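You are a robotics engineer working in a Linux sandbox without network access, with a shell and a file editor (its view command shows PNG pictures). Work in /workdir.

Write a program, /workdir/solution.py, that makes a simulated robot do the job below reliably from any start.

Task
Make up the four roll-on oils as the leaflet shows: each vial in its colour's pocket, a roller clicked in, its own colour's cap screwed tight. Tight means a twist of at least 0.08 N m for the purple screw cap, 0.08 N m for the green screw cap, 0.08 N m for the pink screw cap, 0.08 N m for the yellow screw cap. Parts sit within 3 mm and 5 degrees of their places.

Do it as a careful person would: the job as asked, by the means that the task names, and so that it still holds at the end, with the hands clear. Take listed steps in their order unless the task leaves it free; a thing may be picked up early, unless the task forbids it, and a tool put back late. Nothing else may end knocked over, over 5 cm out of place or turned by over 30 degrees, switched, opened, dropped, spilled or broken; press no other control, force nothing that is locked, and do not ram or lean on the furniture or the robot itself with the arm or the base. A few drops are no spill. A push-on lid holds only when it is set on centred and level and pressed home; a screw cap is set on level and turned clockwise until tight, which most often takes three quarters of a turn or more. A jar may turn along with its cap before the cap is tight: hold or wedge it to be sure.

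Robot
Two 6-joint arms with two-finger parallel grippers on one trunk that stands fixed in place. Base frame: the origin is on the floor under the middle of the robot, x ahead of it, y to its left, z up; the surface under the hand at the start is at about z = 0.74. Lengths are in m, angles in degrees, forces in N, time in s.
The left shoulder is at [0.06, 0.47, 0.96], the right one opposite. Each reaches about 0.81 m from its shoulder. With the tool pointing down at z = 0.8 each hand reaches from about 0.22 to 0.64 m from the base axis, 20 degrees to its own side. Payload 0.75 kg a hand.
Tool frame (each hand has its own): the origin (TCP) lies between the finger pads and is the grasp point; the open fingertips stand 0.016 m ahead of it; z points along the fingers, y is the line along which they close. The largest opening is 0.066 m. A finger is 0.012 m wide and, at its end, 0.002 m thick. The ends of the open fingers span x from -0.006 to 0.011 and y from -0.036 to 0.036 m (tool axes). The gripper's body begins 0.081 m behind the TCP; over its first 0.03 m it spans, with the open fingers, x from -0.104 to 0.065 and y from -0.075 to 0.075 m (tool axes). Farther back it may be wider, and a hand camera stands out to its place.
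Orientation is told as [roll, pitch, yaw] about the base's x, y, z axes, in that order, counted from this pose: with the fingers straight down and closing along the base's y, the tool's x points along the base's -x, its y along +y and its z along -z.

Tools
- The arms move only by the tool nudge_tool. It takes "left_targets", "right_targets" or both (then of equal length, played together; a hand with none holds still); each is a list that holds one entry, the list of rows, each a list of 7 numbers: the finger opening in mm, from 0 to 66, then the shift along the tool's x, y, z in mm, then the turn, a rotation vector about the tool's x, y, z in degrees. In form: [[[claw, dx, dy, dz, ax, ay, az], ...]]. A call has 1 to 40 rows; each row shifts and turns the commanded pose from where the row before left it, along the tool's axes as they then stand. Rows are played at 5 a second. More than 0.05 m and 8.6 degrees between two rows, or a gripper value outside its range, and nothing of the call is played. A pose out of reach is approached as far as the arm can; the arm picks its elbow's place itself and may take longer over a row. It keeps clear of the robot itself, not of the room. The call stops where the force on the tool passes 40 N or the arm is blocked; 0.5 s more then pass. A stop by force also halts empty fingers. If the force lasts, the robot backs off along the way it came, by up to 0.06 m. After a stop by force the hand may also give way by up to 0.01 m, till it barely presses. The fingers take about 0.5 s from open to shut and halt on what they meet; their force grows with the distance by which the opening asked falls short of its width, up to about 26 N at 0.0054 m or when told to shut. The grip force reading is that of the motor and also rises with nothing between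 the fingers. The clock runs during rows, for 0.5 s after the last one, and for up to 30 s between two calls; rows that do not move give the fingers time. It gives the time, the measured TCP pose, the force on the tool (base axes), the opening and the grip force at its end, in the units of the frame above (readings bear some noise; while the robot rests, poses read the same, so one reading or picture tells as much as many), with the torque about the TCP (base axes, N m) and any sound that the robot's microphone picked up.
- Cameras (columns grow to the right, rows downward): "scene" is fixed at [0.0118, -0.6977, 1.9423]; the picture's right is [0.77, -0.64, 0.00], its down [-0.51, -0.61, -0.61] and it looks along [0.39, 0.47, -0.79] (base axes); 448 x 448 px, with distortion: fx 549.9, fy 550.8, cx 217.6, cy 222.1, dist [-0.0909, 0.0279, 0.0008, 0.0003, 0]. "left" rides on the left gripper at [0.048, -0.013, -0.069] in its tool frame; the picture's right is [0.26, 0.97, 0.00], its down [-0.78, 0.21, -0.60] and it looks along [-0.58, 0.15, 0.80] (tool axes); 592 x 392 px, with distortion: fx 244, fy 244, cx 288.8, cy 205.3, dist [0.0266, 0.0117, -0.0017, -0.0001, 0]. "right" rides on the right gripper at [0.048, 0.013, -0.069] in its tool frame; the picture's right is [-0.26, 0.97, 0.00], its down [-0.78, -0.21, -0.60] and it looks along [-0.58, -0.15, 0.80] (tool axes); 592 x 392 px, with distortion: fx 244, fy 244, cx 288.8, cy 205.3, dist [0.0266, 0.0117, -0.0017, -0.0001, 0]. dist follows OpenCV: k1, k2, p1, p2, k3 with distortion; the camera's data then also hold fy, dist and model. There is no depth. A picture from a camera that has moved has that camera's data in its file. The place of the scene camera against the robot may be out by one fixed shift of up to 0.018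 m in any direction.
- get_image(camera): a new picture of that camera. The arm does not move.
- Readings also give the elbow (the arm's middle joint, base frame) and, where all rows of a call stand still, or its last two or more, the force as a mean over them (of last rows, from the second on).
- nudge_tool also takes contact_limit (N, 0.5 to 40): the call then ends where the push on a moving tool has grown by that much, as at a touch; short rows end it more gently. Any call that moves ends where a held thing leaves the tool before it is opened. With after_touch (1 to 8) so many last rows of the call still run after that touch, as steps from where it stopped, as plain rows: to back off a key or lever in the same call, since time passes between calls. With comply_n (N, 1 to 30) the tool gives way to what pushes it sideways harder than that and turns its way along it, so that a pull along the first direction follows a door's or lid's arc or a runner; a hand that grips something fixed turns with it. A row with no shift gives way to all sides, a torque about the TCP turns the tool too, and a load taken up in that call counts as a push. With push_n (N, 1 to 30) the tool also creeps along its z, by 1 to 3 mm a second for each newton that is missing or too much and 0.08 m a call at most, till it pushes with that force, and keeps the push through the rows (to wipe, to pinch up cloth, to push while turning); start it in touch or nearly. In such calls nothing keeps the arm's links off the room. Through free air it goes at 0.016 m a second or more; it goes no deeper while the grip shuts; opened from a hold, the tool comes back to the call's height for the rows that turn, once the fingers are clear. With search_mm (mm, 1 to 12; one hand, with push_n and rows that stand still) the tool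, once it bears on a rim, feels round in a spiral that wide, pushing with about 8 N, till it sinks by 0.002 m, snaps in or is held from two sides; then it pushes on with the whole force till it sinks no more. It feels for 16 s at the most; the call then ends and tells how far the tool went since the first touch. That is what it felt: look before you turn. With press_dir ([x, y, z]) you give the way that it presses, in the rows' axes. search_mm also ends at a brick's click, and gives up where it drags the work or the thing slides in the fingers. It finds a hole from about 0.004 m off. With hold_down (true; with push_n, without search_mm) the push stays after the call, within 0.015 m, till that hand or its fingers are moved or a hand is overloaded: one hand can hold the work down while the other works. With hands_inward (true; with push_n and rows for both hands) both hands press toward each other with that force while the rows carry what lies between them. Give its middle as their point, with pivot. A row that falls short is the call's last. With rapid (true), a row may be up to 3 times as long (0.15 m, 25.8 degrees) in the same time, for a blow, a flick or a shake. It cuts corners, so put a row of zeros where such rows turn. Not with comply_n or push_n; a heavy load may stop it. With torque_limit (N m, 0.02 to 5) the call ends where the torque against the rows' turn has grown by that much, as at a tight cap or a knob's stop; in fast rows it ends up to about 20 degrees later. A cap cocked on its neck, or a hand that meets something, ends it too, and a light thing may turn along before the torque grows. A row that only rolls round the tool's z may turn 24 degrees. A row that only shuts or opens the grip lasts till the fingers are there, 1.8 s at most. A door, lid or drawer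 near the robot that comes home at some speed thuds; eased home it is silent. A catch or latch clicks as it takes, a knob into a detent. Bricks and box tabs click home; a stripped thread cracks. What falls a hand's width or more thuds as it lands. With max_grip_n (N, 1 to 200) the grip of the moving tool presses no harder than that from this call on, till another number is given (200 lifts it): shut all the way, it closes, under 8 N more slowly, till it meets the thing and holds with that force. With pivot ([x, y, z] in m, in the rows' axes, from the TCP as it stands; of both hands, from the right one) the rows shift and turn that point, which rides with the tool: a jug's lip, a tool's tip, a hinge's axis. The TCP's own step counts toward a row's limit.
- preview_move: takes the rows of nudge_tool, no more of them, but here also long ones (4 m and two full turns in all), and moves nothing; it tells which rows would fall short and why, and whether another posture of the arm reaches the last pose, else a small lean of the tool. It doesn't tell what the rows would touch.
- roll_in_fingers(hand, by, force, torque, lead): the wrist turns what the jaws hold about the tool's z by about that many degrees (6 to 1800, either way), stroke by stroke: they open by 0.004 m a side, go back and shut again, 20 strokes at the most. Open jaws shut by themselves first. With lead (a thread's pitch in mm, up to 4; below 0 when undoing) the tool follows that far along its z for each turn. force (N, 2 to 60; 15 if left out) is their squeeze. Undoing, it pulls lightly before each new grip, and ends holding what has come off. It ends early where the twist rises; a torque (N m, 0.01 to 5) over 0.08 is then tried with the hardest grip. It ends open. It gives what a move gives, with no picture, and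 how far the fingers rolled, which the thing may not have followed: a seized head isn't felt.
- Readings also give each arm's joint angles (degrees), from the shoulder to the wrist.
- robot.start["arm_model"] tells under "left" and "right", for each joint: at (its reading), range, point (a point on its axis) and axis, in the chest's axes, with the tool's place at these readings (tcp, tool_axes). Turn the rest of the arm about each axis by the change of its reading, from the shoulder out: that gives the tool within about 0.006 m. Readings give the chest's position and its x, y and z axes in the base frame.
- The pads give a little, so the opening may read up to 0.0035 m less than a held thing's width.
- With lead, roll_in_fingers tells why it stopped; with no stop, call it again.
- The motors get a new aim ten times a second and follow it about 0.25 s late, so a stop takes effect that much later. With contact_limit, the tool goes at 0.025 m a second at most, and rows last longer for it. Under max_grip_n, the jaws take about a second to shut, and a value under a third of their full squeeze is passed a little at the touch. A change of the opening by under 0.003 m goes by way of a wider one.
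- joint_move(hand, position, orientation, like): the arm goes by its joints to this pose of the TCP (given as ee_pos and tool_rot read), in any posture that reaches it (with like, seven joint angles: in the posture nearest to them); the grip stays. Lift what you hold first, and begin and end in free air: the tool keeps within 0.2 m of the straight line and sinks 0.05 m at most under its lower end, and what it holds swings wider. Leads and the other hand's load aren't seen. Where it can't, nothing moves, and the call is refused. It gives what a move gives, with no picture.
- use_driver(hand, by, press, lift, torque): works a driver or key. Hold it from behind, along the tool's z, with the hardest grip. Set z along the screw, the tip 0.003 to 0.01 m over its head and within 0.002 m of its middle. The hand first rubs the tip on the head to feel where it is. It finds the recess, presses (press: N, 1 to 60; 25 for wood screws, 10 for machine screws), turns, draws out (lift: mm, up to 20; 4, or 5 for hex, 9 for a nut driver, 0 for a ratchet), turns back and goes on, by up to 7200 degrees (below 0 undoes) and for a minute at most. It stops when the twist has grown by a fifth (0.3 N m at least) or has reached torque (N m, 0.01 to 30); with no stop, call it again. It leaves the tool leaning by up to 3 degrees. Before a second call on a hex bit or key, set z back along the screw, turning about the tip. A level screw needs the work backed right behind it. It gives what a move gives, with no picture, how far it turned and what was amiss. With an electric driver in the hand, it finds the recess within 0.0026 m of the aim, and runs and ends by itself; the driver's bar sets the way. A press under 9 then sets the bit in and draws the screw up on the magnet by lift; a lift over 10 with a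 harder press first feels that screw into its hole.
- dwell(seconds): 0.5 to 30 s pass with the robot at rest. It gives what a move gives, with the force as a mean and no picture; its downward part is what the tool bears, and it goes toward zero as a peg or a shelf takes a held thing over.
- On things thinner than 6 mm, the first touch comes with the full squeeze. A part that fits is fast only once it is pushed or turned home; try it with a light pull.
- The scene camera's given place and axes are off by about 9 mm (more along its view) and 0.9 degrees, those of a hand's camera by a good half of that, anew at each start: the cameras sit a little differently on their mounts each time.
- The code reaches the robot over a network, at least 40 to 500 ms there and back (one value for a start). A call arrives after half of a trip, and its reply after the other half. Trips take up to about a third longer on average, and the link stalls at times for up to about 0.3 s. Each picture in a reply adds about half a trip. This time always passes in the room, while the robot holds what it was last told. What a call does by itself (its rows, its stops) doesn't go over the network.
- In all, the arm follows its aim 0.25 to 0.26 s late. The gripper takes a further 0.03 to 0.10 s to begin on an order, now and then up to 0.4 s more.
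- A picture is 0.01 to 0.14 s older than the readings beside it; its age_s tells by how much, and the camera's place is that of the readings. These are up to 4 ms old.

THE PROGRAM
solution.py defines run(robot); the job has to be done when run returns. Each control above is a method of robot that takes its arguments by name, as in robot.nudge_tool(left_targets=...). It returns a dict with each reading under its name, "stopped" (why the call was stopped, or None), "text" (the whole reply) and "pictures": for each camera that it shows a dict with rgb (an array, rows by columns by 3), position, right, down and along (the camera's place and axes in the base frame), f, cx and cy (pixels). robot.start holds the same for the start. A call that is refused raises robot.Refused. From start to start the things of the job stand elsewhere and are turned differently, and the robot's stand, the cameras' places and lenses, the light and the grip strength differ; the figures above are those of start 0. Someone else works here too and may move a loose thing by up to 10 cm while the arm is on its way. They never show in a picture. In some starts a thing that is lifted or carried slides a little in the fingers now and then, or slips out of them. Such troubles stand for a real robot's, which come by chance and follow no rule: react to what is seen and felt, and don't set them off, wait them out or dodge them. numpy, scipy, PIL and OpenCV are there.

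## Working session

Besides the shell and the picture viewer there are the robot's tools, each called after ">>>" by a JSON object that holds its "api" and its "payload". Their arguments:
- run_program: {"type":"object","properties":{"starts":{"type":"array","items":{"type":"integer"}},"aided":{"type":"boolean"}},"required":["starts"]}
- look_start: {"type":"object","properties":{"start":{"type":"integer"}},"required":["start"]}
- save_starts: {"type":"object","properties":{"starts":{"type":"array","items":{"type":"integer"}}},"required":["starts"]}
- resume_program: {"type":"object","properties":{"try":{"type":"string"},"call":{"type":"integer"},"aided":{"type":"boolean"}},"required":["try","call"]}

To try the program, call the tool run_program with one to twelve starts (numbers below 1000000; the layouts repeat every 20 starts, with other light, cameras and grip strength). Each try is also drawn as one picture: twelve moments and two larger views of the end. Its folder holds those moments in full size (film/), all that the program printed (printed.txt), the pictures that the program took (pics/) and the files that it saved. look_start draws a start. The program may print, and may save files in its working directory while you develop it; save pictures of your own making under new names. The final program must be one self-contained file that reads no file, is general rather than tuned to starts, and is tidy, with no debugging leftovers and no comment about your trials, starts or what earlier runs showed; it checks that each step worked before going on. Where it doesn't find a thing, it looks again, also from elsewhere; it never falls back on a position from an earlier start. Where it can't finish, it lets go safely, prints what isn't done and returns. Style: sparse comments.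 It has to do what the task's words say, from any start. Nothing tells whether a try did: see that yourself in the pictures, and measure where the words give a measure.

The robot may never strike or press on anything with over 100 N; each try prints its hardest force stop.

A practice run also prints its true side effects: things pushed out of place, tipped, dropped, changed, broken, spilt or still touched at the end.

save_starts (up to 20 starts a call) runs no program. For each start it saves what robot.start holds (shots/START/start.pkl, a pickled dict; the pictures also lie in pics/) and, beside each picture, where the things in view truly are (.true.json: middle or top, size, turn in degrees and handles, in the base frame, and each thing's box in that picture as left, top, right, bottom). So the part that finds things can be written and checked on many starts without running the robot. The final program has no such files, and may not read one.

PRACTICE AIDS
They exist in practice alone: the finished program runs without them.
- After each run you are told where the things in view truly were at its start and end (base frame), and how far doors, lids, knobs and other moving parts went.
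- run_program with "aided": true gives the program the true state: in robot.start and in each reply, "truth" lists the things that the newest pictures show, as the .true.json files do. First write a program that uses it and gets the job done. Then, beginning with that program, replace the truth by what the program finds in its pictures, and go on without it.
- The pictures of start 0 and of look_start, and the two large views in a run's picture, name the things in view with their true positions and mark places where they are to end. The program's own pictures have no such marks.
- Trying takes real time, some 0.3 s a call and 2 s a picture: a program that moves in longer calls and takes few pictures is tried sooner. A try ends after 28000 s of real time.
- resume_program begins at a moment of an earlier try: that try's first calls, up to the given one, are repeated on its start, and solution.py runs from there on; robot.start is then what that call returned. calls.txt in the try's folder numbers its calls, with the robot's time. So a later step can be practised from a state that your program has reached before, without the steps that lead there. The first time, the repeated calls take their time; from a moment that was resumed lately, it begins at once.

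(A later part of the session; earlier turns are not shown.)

View /workdir/my/a.png

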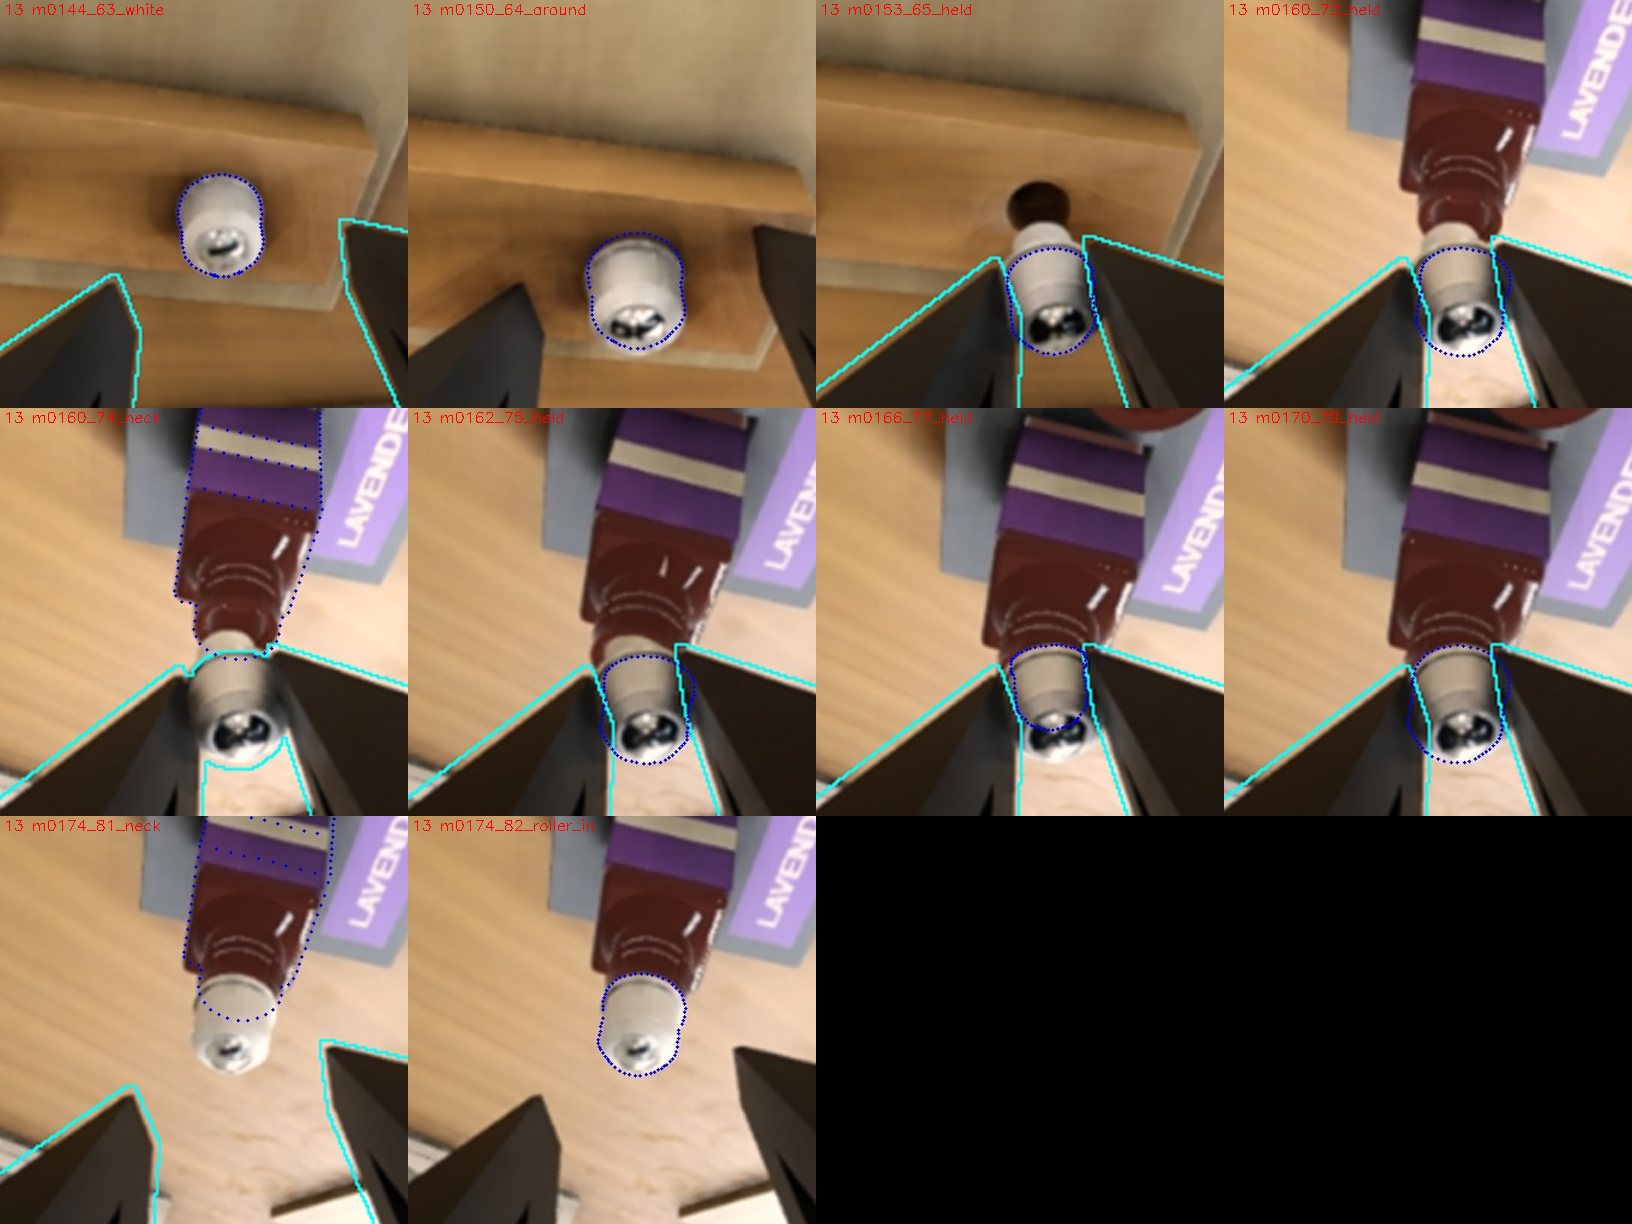

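```bash
cd /workdir && ls && ls dev runs && wc -l dev/p*.py dev/tail.py && cat dev/p1_math.py dev/p2_shapes.py
```

```text
dev
my
pics
runs
shots
solution.py
start0
dev:
a1.py
a2.py
a3.py
a4.py
a5.py
a6.py
a7.py
a8.py
a9.py
b1.py
b2.py
b3.py
b4.py
b5.py
b6.py
b7.py
b8.py
base.py
build.py
c1.py
c2.py
c3.py
c4.py
c5.py
e1.py
e2.py
e3.py
e4.py
e5.py
env.py
fit0.py
kin.py
mk.py
mont.py
off.py
p1_math.py
p2_shapes.py
p3_view.py
p4_arm.py
p5_job.py
replay.py
tail.py
tools.py
x1.py
x2.py
x3.py

runs:
002_start5
003_start5
004_start5
005_start8
006_start5
006_start8
007_start0
007_start10
007_start13
007_start15
007_start17
007_start3
007_start9
008_start13
009_start13
009_start3
010_start13
011_start13
012_start13
013_start13
014_start13
015_start13
   88 dev/p1_math.py
  150 dev/p2_shapes.py
  227 dev/p3_view.py
  221 dev/p4_arm.py
  375 dev/p5_job.py
   52 dev/tail.py
 1113 total
"""Makes up four roll-on oils: vials into their pockets, rollers clicked in, caps screwed tight."""
import itertools

import cv2
import numpy as np
from scipy.spatial.transform import Rotation

MM = 1e-3
DEG = np.pi / 180
X, Y, Z = np.eye(3)
DOWN = np.diag([-1.0, 1.0, -1.0])
COLOURS = ("purple", "green", "pink", "yellow")


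class Trouble(Exception):
    pass


# ---------------------------------------------------------------- poses

def skew(w):
    return np.array([[0, -w[2], w[1]], [w[2], 0, -w[0]], [-w[1], w[0], 0]])


def rot(w):
    angle = np.linalg.norm(w)
    if angle < 1e-12:
        return np.eye(3)
    k = skew(w) / angle
    return np.eye(3) + np.sin(angle) * k + (1 - np.cos(angle)) * k @ k


def rotvec(R):
    return Rotation.from_matrix(R).as_rotvec()


def unit(v):
    return v / np.maximum(np.linalg.norm(v, axis=-1, keepdims=True), 1e-12)


def pose(p=(0, 0, 0), R=np.eye(3)):
    T = np.eye(4)
    T[:3, :3], T[:3, 3] = R, p
    return T


def inv(T):
    return pose(-T[:3, :3].T @ T[:3, 3], T[:3, :3].T)


def apply(T, points):
    return np.asarray(points) @ T[:3, :3].T + T[:3, 3]


def shifted(T, d):
    return pose(T[:3, 3] + d, T[:3, :3])


def stepped(T, step):
    return pose(T[:3, 3] + step[:3], rot(step[3:]) @ T[:3, :3])


def gap(A, B):
    """The step that takes pose A to pose B."""
    return np.r_[B[:3, 3] - A[:3, 3], rotvec(B[:3, :3] @ A[:3, :3].T)]


def heading(v):
    return np.arctan2(v[1], v[0])


def wrap(angle, period=2 * np.pi):
    return (angle + period / 2) % period - period / 2


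def upright(p, yaw=0.0):
    return pose(p, rot(Z * yaw))


def lean_of(T):
    return np.arccos(np.clip(T[2, 2], -1, 1))


def hand_pose(p, yaw, tilt=0.0):
    """Fingers down, then tipped forward by tilt towards the heading yaw."""
    return pose(p, rot(Z * yaw) @ rot(-Y * tilt) @ DOWN)


# ---------------------------------------------------------------- shapes

TABLE, BOARD, BAR, BLOCK_TOP = 0.740, 0.748, 0.762, 0.768
POCKETS = {c: np.array([54 * (i - 1.5), 8, 0]) * MM for i, c in enumerate(COLOURS)}
LABEL = np.array([0, -30, 0.5]) * MM
POCKET_DEPTH = 16 * MM
VIAL_HEIGHT, CAP_HEIGHT, CAP_SEAT = 72 * MM, 30 * MM, 59 * MM

ANY, DARKER, BRIGHTER = np.zeros(3), -unit(np.ones(3)), unit(np.ones(3))
WHITER = unit(np.array([0.0, 0.4, 1.0]))
TINGES = dict(zip(COLOURS, unit(np.array([[0.4, -0.8, 0.7], [-0.7, 0.8, -0.1], [0.9, -0.4, -0.2], [0.6, 0.3, -0.8]]))))


def edges(points, along, inward, contrast):
    """Rows of: point, direction of the edge, direction to its inner side, that side's colour step."""
    return np.hstack(np.broadcast_arrays(points, unit(along), inward, contrast))


def line(a, b, count, inward, contrast=ANY, trim=0.08):
    a, b = np.asarray(a, float), np.asarray(b, float)
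    return edges(a + np.linspace(trim, 1 - trim, count)[:, None] * (b - a), b - a, inward, contrast)


def frame(centre, half_x, half_y, counts, contrast):
    rows = []
    for side in (-1, 1):
        for across, along, count in ((Y * half_y, X * half_x, counts[0]), (X * half_x, Y * half_y, counts[1])):
            middle = centre + side * across
            rows.append(line(middle - along, middle + along, count, -side * unit(across), contrast))
    return np.vstack(rows)


def ring(radius, z, half=0.0):
    """A circle, or with half a square of that half width with corners of that radius (mm)."""
    a = (np.arange(32) + 0.5) * np.pi / 16
    out = np.stack([np.cos(a), np.sin(a)], 1)
    xy = radius * out + (half - radius if half else 0) * np.sign(out)
    return np.c_[xy, np.full(len(a), z)] * MM


def solid(*rings):
    return np.vstack([ring(*r) for r in rings])


def outline(solids, eye, contrasts, spacing):
    """The outline of a union of convex solids as seen from eye."""
    look = unit(solids[0].mean(0) - eye)
    right = unit(np.cross(look, [0.31, 0.77, 0.56]))
    axes = np.stack([right, np.cross(look, right), look], 1)

    def flat(points):
        c = (points - eye) @ axes
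        return 1000 * c[:, :2] / c[:, 2:]

    hulls = [s[cv2.convexHull(flat(s).astype(np.float32), returnPoints=False)[:, 0]] for s in solids]
    rows = []
    for hull, contrast in zip(hulls, contrasts):
        steps = np.roll(hull, -1, 0) - hull
        lengths = np.linalg.norm(steps, axis=1)
        ends = np.cumsum(lengths)
        at = np.arange(spacing / 2, ends[-1], spacing)
        i = np.searchsorted(ends, at)
        points = hull[i] + steps[i] * (1 - (ends[i] - at) / lengths[i])[:, None]
        keep, seen = np.ones(len(points), bool), flat(points)
        for other in hulls:
            if other is not hull:
                corners = flat(other)
                sides = unit(np.roll(corners, -1, 0) - corners)
                d = seen[:, None] - corners
                keep &= (sides[:, 0] * d[..., 1] - sides[:, 1] * d[..., 0]).min(1) < -1
        rows.append(edges(points, steps[i], hull.mean(0) - points, contrast)[keep])
    return np.vstack(rows)


class Block:
    """Origin in the middle of the top, x towards the yellow pocket, the labels at -y."""
    size = 22 * MM
    solids = [np.array([[x, y, z] for x in (-112, 112) for y in (-36, 36) for z in (-28, 0)]) * MM]
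    model = np.vstack(
        [frame(np.zeros(3), 112 * MM, 36 * MM, (30, 10), ANY)]
        + [frame(p - Z * 1.2 * MM, 12.5 * MM, 12.5 * MM, (7, 7), DARKER) for p in POCKETS.values()]
        + [frame(p + LABEL, 24.5 * MM, 9 * MM, (10, 5), TINGES[c]) for c, p in POCKETS.items()])

    def edges(self, eye):
        return self.model


class Vial:
    """Origin in the middle of the foot, the faces square to x and y."""
    size = 6 * MM
    solids = [solid((2, 0.3, 12), (2, 54.2, 12)), solid((0.3, 17.7, 12.3), (0.3, 51.3, 12.3)),
              solid((11.5, 54.2), (7.7, 58.4)), solid((7.7, 58.4), (7.7, 71.7))]

    def faces(self, eye):
        return [out for out in (X, Y, -X, -Y) if unit(eye - out * 12 * MM - Z * 35 * MM) @ out > 0.2]

    def edges(self, eye):
        rows = [outline(self.solids, eye, (DARKER, ANY, DARKER, DARKER), 2 * MM)]
        for out in self.faces(eye):
            half = np.cross(Z, out) * 11 * MM
            for z, up, contrast in ((17.7, 1, BRIGHTER), (31.7, 1, WHITER), (39.1, -1, WHITER), (51.3, -1, BRIGHTER)):
                middle = (out * 12.35 + Z * z) * MM
                rows.append(line(middle - half, middle + half, 8, Z * up, contrast))
        return np.vstack(rows)

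    def paint(self, eye):
        return np.array([out * 12.3 + np.cross(Z, out) * a + Z * z for out in self.faces(eye)
                         for a in (-7, -2, 2, 7) for z in (25, 28, 43, 47)]).reshape(-1, 3) * MM


class Cap:
    """Origin in the middle of the rim."""
    size = 7 * MM
    solids = [solid((11.5, 0), (11.5, 29.2), (10.7, 30))]

    def edges(self, eye):
        return outline(self.solids, eye, (ANY,), 1.5 * MM)

    def paint(self, eye):
        return solid((7, 8), (7, 22))


class Roller:
    """Origin in the middle of the flange's underside."""
    size = 4 * MM
    solids = [solid((7.5, 0), (7.5, 1.3)), solid((6.9, 1.3), (6.9, 9.5), (4.8, 12.3), (2, 13.6))]

    def edges(self, eye):
        return outline(self.solids, eye, (WHITER, WHITER), 1 * MM)


BLOCK, VIAL, CAP, ROLLER = Block(), Vial(), Cap(), Roller()


def finger_edges(opening):
    """Straight edges of both fingers in the tool frame: the tip, the inner and the outer flank."""
    rows = []
    for side in (-1, 1):
        near, far, root, back = finger_corners(opening, side)[:4]
        rows += [line(near, far, 8, Y * side, trim=0.2), line(far, root, 24, Y * side, trim=0.04),
                 line(near, back, 18, -X, trim=0.1)]
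    return np.vstack(rows)


def finger_corners(opening, side):
    corners = np.array([[8.79, 0.27, 15.3], [-1.2, -0.11, 14.23], [-20.92, 5.49, -40], [14.5, 15.3, -15],
                        [17, 6, -40]]) * MM
    return (corners + Y * opening / 2) * [1, side, 1]
```

```bash
cd /workdir && cat dev/p3_view.py
```

```text
# ---------------------------------------------------------------- pictures

class Lens:
    def __init__(self, picture):
        self.focal = np.array([picture["f"], picture.get("fy", picture["f"])])
        self.centre = np.array([picture["cx"], picture["cy"]])
        self.dist = np.array(picture.get("dist", np.zeros(5)), float)

    def project(self, points):
        x, y = np.moveaxis(np.clip(points[..., :2] / np.maximum(points[..., 2:], 1e-4), -9, 9), -1, 0)
        k1, k2, p1, p2, k3 = self.dist
        r2 = x * x + y * y
        gain = 1 + r2 * (k1 + r2 * (k2 + r2 * k3))
        return np.stack([x * gain + 2 * p1 * x * y + p2 * (r2 + 2 * x * x),
                         y * gain + 2 * p2 * x * y + p1 * (r2 + 2 * y * y)], -1) * self.focal + self.centre

    def slopes(self, points):
        at = self.project(points)
        return at, np.stack([self.project(points + d * 1e-5) - at for d in (X, Y, Z)], -1) / 1e-5


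def sample(image, at):
    flat = at.reshape(-1, 2).astype(np.float32)
    padded = np.vstack([flat, np.zeros((-len(flat) % 256, 2), np.float32)]).reshape(-1, 256, 2)
    values = cv2.remap(image, padded, None, cv2.INTER_LINEAR, borderMode=cv2.BORDER_REPLICATE)
    return values.reshape(-1, *image.shape[2:])[:len(flat)].reshape(*at.shape[:-1], *image.shape[2:])


def camera_pose(picture):
    u, _, v = np.linalg.svd(np.stack([picture["right"], picture["down"], picture["along"]], 1))
    return pose(picture["position"], u @ v)


def spread(shift, height, tilt, yaw):
    """Standard deviations of a pose (mm, degrees) as an information matrix."""
    return np.diag(np.r_[np.array([shift, shift, height]) * MM, np.array([tilt, tilt, yaw]) * DEG] ** -2.0)


LOOSE = spread(15, 15, 8, 15)
HUES = {"purple": (280, 32), "green": (125, 45), "pink": (343, 22), "yellow": (50, 16)}


def tint(rgb, colour):
    """How much each pixel looks like this colour, from 0 to 1."""
    if colour == "white":
        return rgb.min(-1) / (rgb.max(-1) + 10)
    hue, saturation, value = np.moveaxis(cv2.cvtColor(rgb / 255, cv2.COLOR_RGB2HSV), 2, 0)
    middle, width = HUES[colour]
    bounds = {"pink": (0.08, 0.2, 0.55, 0.75), "yellow": (0.55, 0.8, 2, 3)}.get(colour, (0.12, 0.3, 2, 3))
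    return (np.exp(-(wrap(hue - middle, 360) / width) ** 4) * np.interp(saturation, bounds, [0, 1, 1, 0])
            * np.interp(value, [0.1, 0.22], [0, 1])).astype(np.float32)


class Fit:
    def __init__(self, T, hits, seen, information):
        self.pose, self.hits, self.seen, self.information = T, hits, seen, information
        self.share = hits / max(seen, 1)

    def good(self, hits, share):
        return self.hits >= hits and self.share >= share


class View:
    """A hand camera's picture. All places are in the base frame as the calibrated arm sees it."""
    EDGE_NOISE = 0.7

    def __init__(self, arm, picture, joints, opening):
        self.arm, self.joints, self.opening = arm, joints, opening
        self.lens = Lens(picture)
        self.image = cv2.GaussianBlur(picture["rgb"].astype(np.float32) * arm.white, (0, 0), 0.7)
        self.size = np.array(self.image.shape[1::-1])

    @property
    def tool(self):
        return self.arm.true_pose(self.joints)

    @property
    def camera(self):
        return self.tool @ self.arm.mount

    def project(self, points):
        return self.lens.project(apply(inv(self.camera), points))

    def mask(self, covers=()):
        """Where the fingers, or the solids of these (shape, pose) pairs, hide the scene."""
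        mask = np.zeros(self.image.shape[:2], np.uint8)
        to_camera = inv(self.arm.mount)
        clouds = []
        for side in (-1, 1):
            near, far, root, back, brace = finger_corners(self.opening, side)
            knuckle = np.array([[21, 0, -28], [21, 0, -50], [-20, 0, -60]]) * MM + Y * side * (self.opening / 2 + 8 * MM)
            clouds += [apply(to_camera, [near, far, far + (root - far) * 1.4, near + (back - near) * 1.6, brace]),
                       apply(to_camera, np.vstack([knuckle, knuckle + Y * side * 50 * MM]))]
        clouds += [apply(inv(self.camera) @ T, s) for shape, T in covers for s in shape.solids]
        for cloud in clouds:
            cloud = cloud[cloud[:, 2] > 5 * MM]
            if len(cloud) > 2:
                cloud[:, :2] = np.clip(cloud[:, :2], -1.6 * cloud[:, 2:], 1.6 * cloud[:, 2:])
                cv2.fillConvexPoly(mask, cv2.convexHull(self.lens.project(cloud).round().astype(np.int32)), 1)
        return cv2.dilate(mask, np.ones((5, 5), np.uint8))

    def free(self, at, mask):
        inside = ((at > 2) & (at < self.size - 3)).all(-1)
        pixel = np.clip(at, 0, self.size - 1).round().astype(int)
        return inside & (mask[pixel[..., 1], pixel[..., 0]] == 0)

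    def match(self, model, T, radius, mask):
        """Seeks each model edge across its picture. T takes the model to the camera."""
        points, R = apply(T, model[:, :3]), T[:3, :3]
        at, slopes = self.lens.slopes(points)
        along = unit(np.einsum("nij,nj->ni", slopes, model[:, 3:6] @ R.T))
        normal = along[:, ::-1] * [-1, 1]
        normal *= np.sign(np.einsum("ni,nij,nj->n", normal, slopes, model[:, 6:9] @ R.T) + 1e-12)[:, None]
        seen = self.free(at, mask) & (points[:, 2] > 15 * MM)
        steps = np.arange(-radius - 1, radius + 1.01, 0.5)
        across = at[:, None] + steps[:, None] * normal[:, None]
        profile = sum(sample(self.image, across + k * along[:, None]) for k in (-1, 0, 1)) / 3
        change, steps = profile[:, 2:] - profile[:, :-2], steps[1:-1]
        size, expected = np.linalg.norm(change, axis=2), np.einsum("nsc,nc->ns", change, model[:, 9:])
        strength = size * np.clip(np.where(model[:, 9:].any(1)[:, None], 3 * expected / (size + 1e-6), 1), 0, 1)
        peak = (strength[:, 1:-1] >= strength[:, 2:]) & (strength[:, 1:-1] > strength[:, :-2])
        peak &= self.free(across[:, 2:-2], mask)
        best = (peak * np.sqrt(strength[:, 1:-1]) * np.exp(-0.5 * (steps[1:-1] / radius) ** 2)).argmax(1) + 1
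        rows = np.arange(len(best))
        a, b, c = (strength[rows, best + k] for k in (-1, 0, 1))
        offset = steps[best] + 0.5 * np.clip(0.5 * (a - c) / np.minimum(a - 2 * b + c, -1e-6), -1, 1)
        found = seen & peak[rows, best - 1] & (b > 4)
        return offset, np.einsum("ni,nij->nj", normal, slopes), found, seen

    def fit(self, shape, guess, prior, mask, radii=(6, 4, 3, 2, 2), start=None, above=-1.0):
        """Fits a shape's pose to the picture's edges. Edges under the height above are hidden."""
        camera = self.camera
        T = guess if start is None else start
        for radius in radii:
            model = shape.edges(apply(inv(T), camera[:3, 3]))
            model = model[apply(T, model[:, :3])[:, 2] > above]
            if len(model) < 6:
                return Fit(guess, 0, 0, np.zeros((6, 6)))
            offset, slope, found, seen = self.match(model, inv(camera) @ T, radius, mask)
            slope = slope[found] @ camera[:3, :3].T
            J = np.hstack([slope, np.cross(model[found, :3] @ T[:3, :3].T, slope)])
            step, back, offset = np.zeros(6), gap(T, guess), offset[found]
            for width in (2.0, 1.0, 1.0, 1.0):
                weight = 1 / (1 + ((offset - J @ step) / (width * max(0.5, radius / 4))) ** 2) / self.EDGE_NOISE ** 2
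                information = J.T @ (J * weight[:, None])
                step = np.linalg.solve(information + prior, J.T @ (weight * offset) + prior @ back)
            T = stepped(T, step)
        return Fit(T, int((np.abs(offset - J @ step) < 0.8).sum()), int(seen.sum()), information)

    def search(self, shape, guess, scatter, prior, mask, tries=6, above=-1.0):
        """The best fit from several beginnings round the guess."""
        distance = np.linalg.norm(guess[:3, 3] - self.camera[:3, 3])
        widest = min(30, max(5, shape.size * self.lens.focal[0] / max(distance, 0.05)))
        radii = [*np.geomspace(widest, 2, int(np.log(widest / 2) / 0.38) + 2).round(), 2]
        steps = np.random.default_rng(0).normal(size=(tries, 6)) * np.diag(scatter) ** -0.5
        best = Fit(guess, 0, 0, np.zeros((6, 6)))
        for step in [np.zeros(6), *steps]:
            fit = self.fit(shape, guess, prior, mask, radii, stepped(guess, step), above)
            if fit.hits * fit.share > best.hits * best.share:
                best = fit
            if best.good(25, 0.85):
                break
        return best

    def spots(self, colour, height, radius, mask, count=4):
        """Places at this height over the table where the picture has blobs of that colour and size."""
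        cell = 2 * MM
        grid = np.stack([*np.meshgrid(np.arange(0.15, 0.72, cell), np.arange(-0.7, 0.6, cell))], -1)
        grid = np.dstack([grid, np.full(grid.shape[:2], height)])
        local = apply(inv(self.camera), grid)
        at = self.lens.project(local)
        free = (self.free(at, mask) & (local[..., 2] > 0.03) & (local[..., 2] < 0.45)).astype(np.float32)
        plane = sample(tint(self.image, colour), at) * free
        inner, outer = (cv2.GaussianBlur(plane, (0, 0), k * radius / cell)
                        / (cv2.GaussianBlur(free, (0, 0), k * radius / cell) + 0.05) for k in (0.7, 1.8))
        score = (inner - outer) * free
        peaks = np.argwhere((score == cv2.dilate(score, np.ones((9, 9), np.uint8))) & (score > 0.04))
        return [grid[i, j] for i, j in sorted(peaks, key=lambda ij: -score[tuple(ij)])[:count]]

    def median(self, points, mask):
        at = self.project(points)
        at = at[self.free(at, mask)]
        return np.median(sample(self.image, at), 0) if len(at) > 3 else None

    def colour_of(self, shape, T, mask):
        rgb = self.median(apply(T, shape.paint(apply(inv(T), self.camera[:3, 3]))), mask)
        if rgb is None:
            return None
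        hue, saturation, _ = cv2.cvtColor(np.float32([[rgb / 255]]), cv2.COLOR_RGB2HSV)[0, 0]
        colour = min(COLOURS, key=lambda c: abs(wrap(hue - HUES[c][0], 360)) / HUES[c][1] ** 0.5)
        return colour if saturation > (0.55 if colour == "yellow" else 0.15) else None


def calibrate_mount(views, nominal):
    """The camera's true pose on the hand, from where it sees the fingers at several openings."""
    prior = spread(6, 6, 0.7, 0.7)
    best = (0, nominal)
    for dx in (0, -5, 5, -10, 10):
        for dy in (0, -4, 4, -8, 8):
            mount, slack = shifted(nominal, np.array([dx, dy, 0]) * MM), np.zeros(len(views))
            for radius in (12, 8, 5, 3, 2, 2):
                rows, offsets, count = [], [], 0
                for k, view in enumerate(views):
                    model = finger_edges(view.opening + slack[k])
                    clear = np.zeros(view.image.shape[:2], np.uint8)
                    offset, slope, found, seen = view.match(model, inv(mount), radius, clear)
                    slope = slope @ mount[:3, :3].T
                    widen = np.outer(slope[:, 1] * np.sign(model[:, 1]) / 2, np.eye(len(views))[k])
                    rows.append(np.hstack([-slope, -np.cross(model[:, :3] - mount[:3, 3], slope), widen])[found])
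                    offsets.append(offset[found])
                    count += seen.sum()
                J, offset = np.vstack(rows), np.concatenate(offsets)
                held = np.diag(np.r_[np.diag(prior), np.full(len(views), (0.12 * MM) ** -2)])
                step = np.zeros(J.shape[1])
                for _ in range(4):
                    weight = 1 / (1 + ((offset - J @ step) / max(0.4, radius / 4)) ** 2) / 0.4 ** 2
                    step = np.linalg.solve(J.T @ (J * weight[:, None]) + held,
                                           J.T @ (weight * offset) + held @ np.r_[gap(mount, nominal), -slack])
                mount, slack = stepped(mount, step[:6]), slack + step[6:]
            share = (np.abs(offset - J @ step) < 0.7).sum() / count
            if share > best[0]:
                best = (share, mount)
            if share > 0.9:
                return best
    return best
```

```bash
cd /workdir && cat dev/p4_arm.py
```

```text
# ---------------------------------------------------------------- arms

JOINTS = [0, 1, 3, 4, 5, 6]
OPEN = 66 * MM
WRIST_LENGTH, WRIST_REACH = 0.2, 0.595


class Chain:
    """Kinematics of one arm in the frame of its readings."""

    def __init__(self, start, side):
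        model, chest = start["arm_model"][side], np.array(start["chest position"])
        self.at = np.radians(model["at"])[JOINTS]
        self.limits = np.radians(model["range"])[JOINTS]
        self.points = np.array(model["point"])[JOINTS] + chest
        self.axes = unit(np.array(model["axis"])[JOINTS])
        u, _, v = np.linalg.svd(np.array(model["tool_axes"]).T)
        self.tool = pose(model["tcp"] + chest, u @ v)
        self.shoulder = self.points[1]

    def forward(self, joints):
        R, t, axes, points = np.eye(3), np.zeros(3), [], []
        for axis, point, angle in zip(self.axes, self.points, joints - self.at):
            axes.append(R @ axis)
            points.append(R @ point + t)
            turn = rot(axis * angle)
            R, t = R @ turn, t + R @ (point - turn @ point)
        T = pose(t, R) @ self.tool
        return T, np.vstack([np.cross(axes, T[:3, 3] - points).T, np.transpose(axes)])

    def solve(self, T, joints):
        for _ in range(50):
            now, J = self.forward(joints)
            miss = gap(now, T)
            if np.abs(miss).max() < 2e-6:
                return joints
            step = np.linalg.solve(J.T @ J + 1e-7 * np.eye(6), J.T @ miss)
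            joints = joints + step * min(1, 0.3 / np.abs(step).max())
        return None


class Arm:
    """One arm with its hand camera. Its poses are true ones, as far as the pictures have calibrated it."""
    STIFFNESS = np.array([160, 205, 340, 65, 180, 30])

    def __init__(self, robot, side):
        self.robot, self.side = robot, side
        self.chain = Chain(robot.start, side)
        self.offsets, self.doubt = np.zeros(6), np.diag(np.radians([1.0, 0.8, 1.0, 2.5, 2.5, 2.5]) ** 2)
        self.calibrated_at = self.chain.at
        self.bias = np.zeros(6)
        self.white = np.ones(3, np.float32)
        self.grip, self.command = OPEN, None
        self.read(robot.start)
        self.given_mount = inv(self.chain.forward(self.joints)[0]) @ camera_pose(robot.start["pictures"][side])
        self.mount = self.given_mount

    def read(self, reply):
        self.reply = reply
        R = Rotation.from_euler("xyz", self.reading("tool_rot"), degrees=True).as_matrix() @ DOWN
        coarse = np.radians(self.reading("joint angles"))[JOINTS]
        fine = self.chain.solve(pose(self.reading("ee_pos"), R), coarse)
        self.joints = coarse if fine is None else fine
        self.opening = float(self.reading("opening"))
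        return reply

    def reading(self, name):
        return np.array(self.reply[f"{self.side}_{name}"])

    def true_pose(self, joints):
        return self.chain.forward(joints + self.offsets)[0]

    @property
    def pose(self):
        return self.true_pose(self.joints)

    def joints_for(self, T, near):
        joints = self.chain.solve(T, near + self.offsets)
        if joints is None or np.abs(joints - self.offsets - near).max() > 1:
            raise Trouble(f"the {self.side} arm cannot reach {np.round(T[:3, 3], 3)}")
        return joints - self.offsets

    def spare_reach(self, T):
        return WRIST_REACH - np.linalg.norm(apply(T, -Z * WRIST_LENGTH) - self.chain.shoulder)

    def facing(self, p):
        return heading(p - self.chain.shoulder)

    def look(self):
        picture = self.robot.get_image(camera=self.side)["pictures"][self.side]
        joints = self.chain.solve(camera_pose(picture) @ inv(self.given_mount), self.joints)
        self.joints = self.joints if joints is None else joints
        return View(self, picture, self.joints, self.opening)

    def levelling(self, joints, p):
        """How the seen height and tilt of a thing at p follow the joint offsets."""
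        moved = np.abs(joints - self.calibrated_at).sum()
        self.doubt = self.doubt + np.diag(np.radians([0.1, 0.1, 0.1, 0.4, 0.4, 0.4]) ** 2) * moved
        self.calibrated_at = joints
        T, J = self.chain.forward(joints + self.offsets)
        return np.vstack([J[2] + np.cross(J[3:].T, p - T[:3, 3])[:, 2], J[3], J[4]])

    def prior(self, view, p, shift, height, tilt, yaw):
        """What is known beforehand of the seen pose of a thing that stands at p."""
        H = self.levelling(view.joints, p)
        covariance = np.linalg.inv(spread(shift, height, tilt, yaw))
        covariance[2:5, 2:5] += H @ self.doubt @ H.T
        return np.linalg.inv(covariance)

    def calibrate(self, view, fit, height, noise):
        """Updates the joint offsets from a thing that stands upright at this height. Gives its corrected pose."""
        H, before = self.levelling(view.joints, fit.pose[:3, 3]), view.tool
        miss = np.r_[height - fit.pose[2, 3], np.cross(fit.pose[:3, 2], Z)[:2]]
        R = (np.linalg.inv(fit.information + LOOSE) + np.linalg.inv(noise))[2:5, 2:5]
        gain = self.doubt @ H.T @ np.linalg.inv(H @ self.doubt @ H.T + R)
        note("   calibrate", self.side, "miss", show3(miss), "sd", show3(np.sqrt(np.diag(H @ self.doubt @ H.T))), show3(np.sqrt(np.diag(R))), "offsets", np.degrees(self.offsets + gain @ miss))
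        self.offsets = self.offsets + gain @ miss
        self.doubt = self.doubt - gain @ H @ self.doubt
        return view.tool @ inv(before) @ fit.pose

    def command_for(self, joints, way=0, force=np.zeros(3)):
        """The joints are springs with friction: the command leads them by their sag, drag and load."""
        J = self.chain.forward(joints)[1]
        lever = -J[2, 1]
        sag = np.radians([0, -2.82 * lever, -0.47, 0.03, 0.07, 0])
        drag = np.radians([0.12, 0.7 + lever, 0.43, 0.13, 0.23, 0.18])
        return joints + self.bias + sag + way * drag + J[:3].T @ force / self.STIFFNESS

    def resync(self):
        """Makes the commanded pose known: rows count from it, and no reading tells it."""
        self.bias = np.zeros(6)
        T = self.chain.forward(self.command_for(self.joints))[0]
        angles = Rotation.from_matrix(T[:3, :3] @ DOWN).as_euler("xyz", degrees=True)
        self.read(self.robot.joint_move(hand=self.side, position=T[:3, 3].tolist(), orientation=angles.tolist(),
                                        like=self.reading("joint angles").tolist()))
        self.command = T

    def play(self, commands, **options):
        """Plays one row for each of these joint commands."""
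        rows = []
        for joints in commands:
            step = gap(self.command, self.chain.forward(joints)[0])
            count = int(max(np.linalg.norm(step[:3]) / 0.048, np.linalg.norm(step[3:]) / (8.3 * DEG))) + 1
            for _ in range(count):
                row = np.r_[step[:3] @ self.command[:3, :3] / MM, step[3:] @ self.command[:3, :3] / DEG] / count
                rows.append([self.grip / MM, *row.round(4).tolist()])
                self.command = stepped(self.command, step / count)
        for first in range(0, len(rows), 40):
            self.read(self.robot.nudge_tool(**{self.side + "_targets": [rows[first:first + 40]]}, **options))
            if self.reply["stopped"]:
                stopped = self.reply["stopped"]
                note("STOPPED", self.side, stopped)
                self.resync()
                raise Trouble(f"the {self.side} arm was stopped: {stopped}")

    def follow(self, path, force=np.zeros(3)):
        """The commands that take the joints along a path, and the way in which each goes at its end."""
        way, commands = np.zeros(6), []
        for before, joints in zip(path, path[1:]):
            way = np.where(np.abs(joints - before) > 0.004 * DEG, np.sign(joints - before), way)
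            if not commands:
                commands.append(self.command_for(before, way, force))
            commands.append(self.command_for(joints, way, force))
        return commands + commands[-1:] * 2, way

    def path(self, stops, pace):
        """Joints along straight lines through these poses, a row apart, gently begun and ended."""
        poses = [self.pose, *stops]
        steps = [gap(a, b) for a, b in zip(poses, poses[1:])]
        ends = np.cumsum([0] + [max(np.linalg.norm(s[:3]), np.linalg.norm(s[3:]) * 0.25, 1e-9) for s in steps])
        count = int(np.ceil(1.3 * ends[-1] / pace))
        share = np.arange(1, count + 1) / count
        path = [self.joints]
        for at in (share - 0.5 * np.sin(2 * np.pi * share) / (2 * np.pi)) * ends[-1]:
            k = min(np.searchsorted(ends, at), len(steps)) - 1
            T = stepped(poses[k], steps[k] * np.interp(at, ends[k:k + 2], [0, 1]))
            path.append(self.joints_for(T, path[-1]))
        return path

    def move(self, *stops, pace=30 * MM, learn=True):
        path = self.path(stops, pace)
        commands, way = self.follow(path)
        self.play(commands + [self.command_for(path[-1])])
        miss = path[-1] - self.joints
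        note("move", self.side, "miss", show(gap(stops[-1], self.pose)), np.degrees(miss), way, np.degrees(self.bias), level=2)
        if learn:
            self.bias = np.clip(self.bias + 0.3 * miss * min(1, 0.5 * DEG / np.abs(miss).max()), -DEG, DEG)

    def settle(self, *stops, pace=30 * MM, within=0.8 * MM):
        self.move(*stops, pace=pace)
        for _ in range(4):
            miss = gap(self.pose, stops[-1])
            if max(np.linalg.norm(miss[:2]), abs(miss[2]), np.linalg.norm(miss[3:]) * 0.06) < within:
                break
            self.move(stops[-1], pace=5 * MM)

    def haul(self, stops):
        """Moves against a level drag, which it learns from how far it falls short."""
        force = 8 * unit((stops[-1] - self.pose)[:3, 3] * [1, 1, 0])
        for T in stops:
            path = self.path([T], 12 * MM)
            self.play(self.follow(path, force)[0])
            J = self.chain.forward(self.joints)[1][:2]
            force[:2] += 0.7 * np.linalg.solve(J @ (J / self.STIFFNESS).T, gap(self.pose, T)[:2])
            force *= min(1, 18 / np.linalg.norm(force))
            note("haul", show(gap(T, self.pose)), force, self.reading("contact_force"))
        self.relax(4)

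    def press(self, force, depth=0.0, rows=5):
        """Presses straight down from where the hand is. What gives way is followed for this depth."""
        joints = self.joints_for(shifted(self.pose, -Z * depth), self.joints)
        start = self.chain.solve(self.command, self.joints)
        end = self.command_for(joints, force=-Z * force)
        self.play([*np.linspace(start, end, rows + 1)[1:], end, end, end])

    def relax(self, rows=2, **options):
        self.play([self.command_for(self.joints)] * rows, **options)

    def set_grip(self, opening, rows=4, **options):
        self.grip = opening
        self.read(self.robot.nudge_tool(**{self.side + "_targets": [[[opening / MM] + [0] * 6] * rows]}, **options))
```

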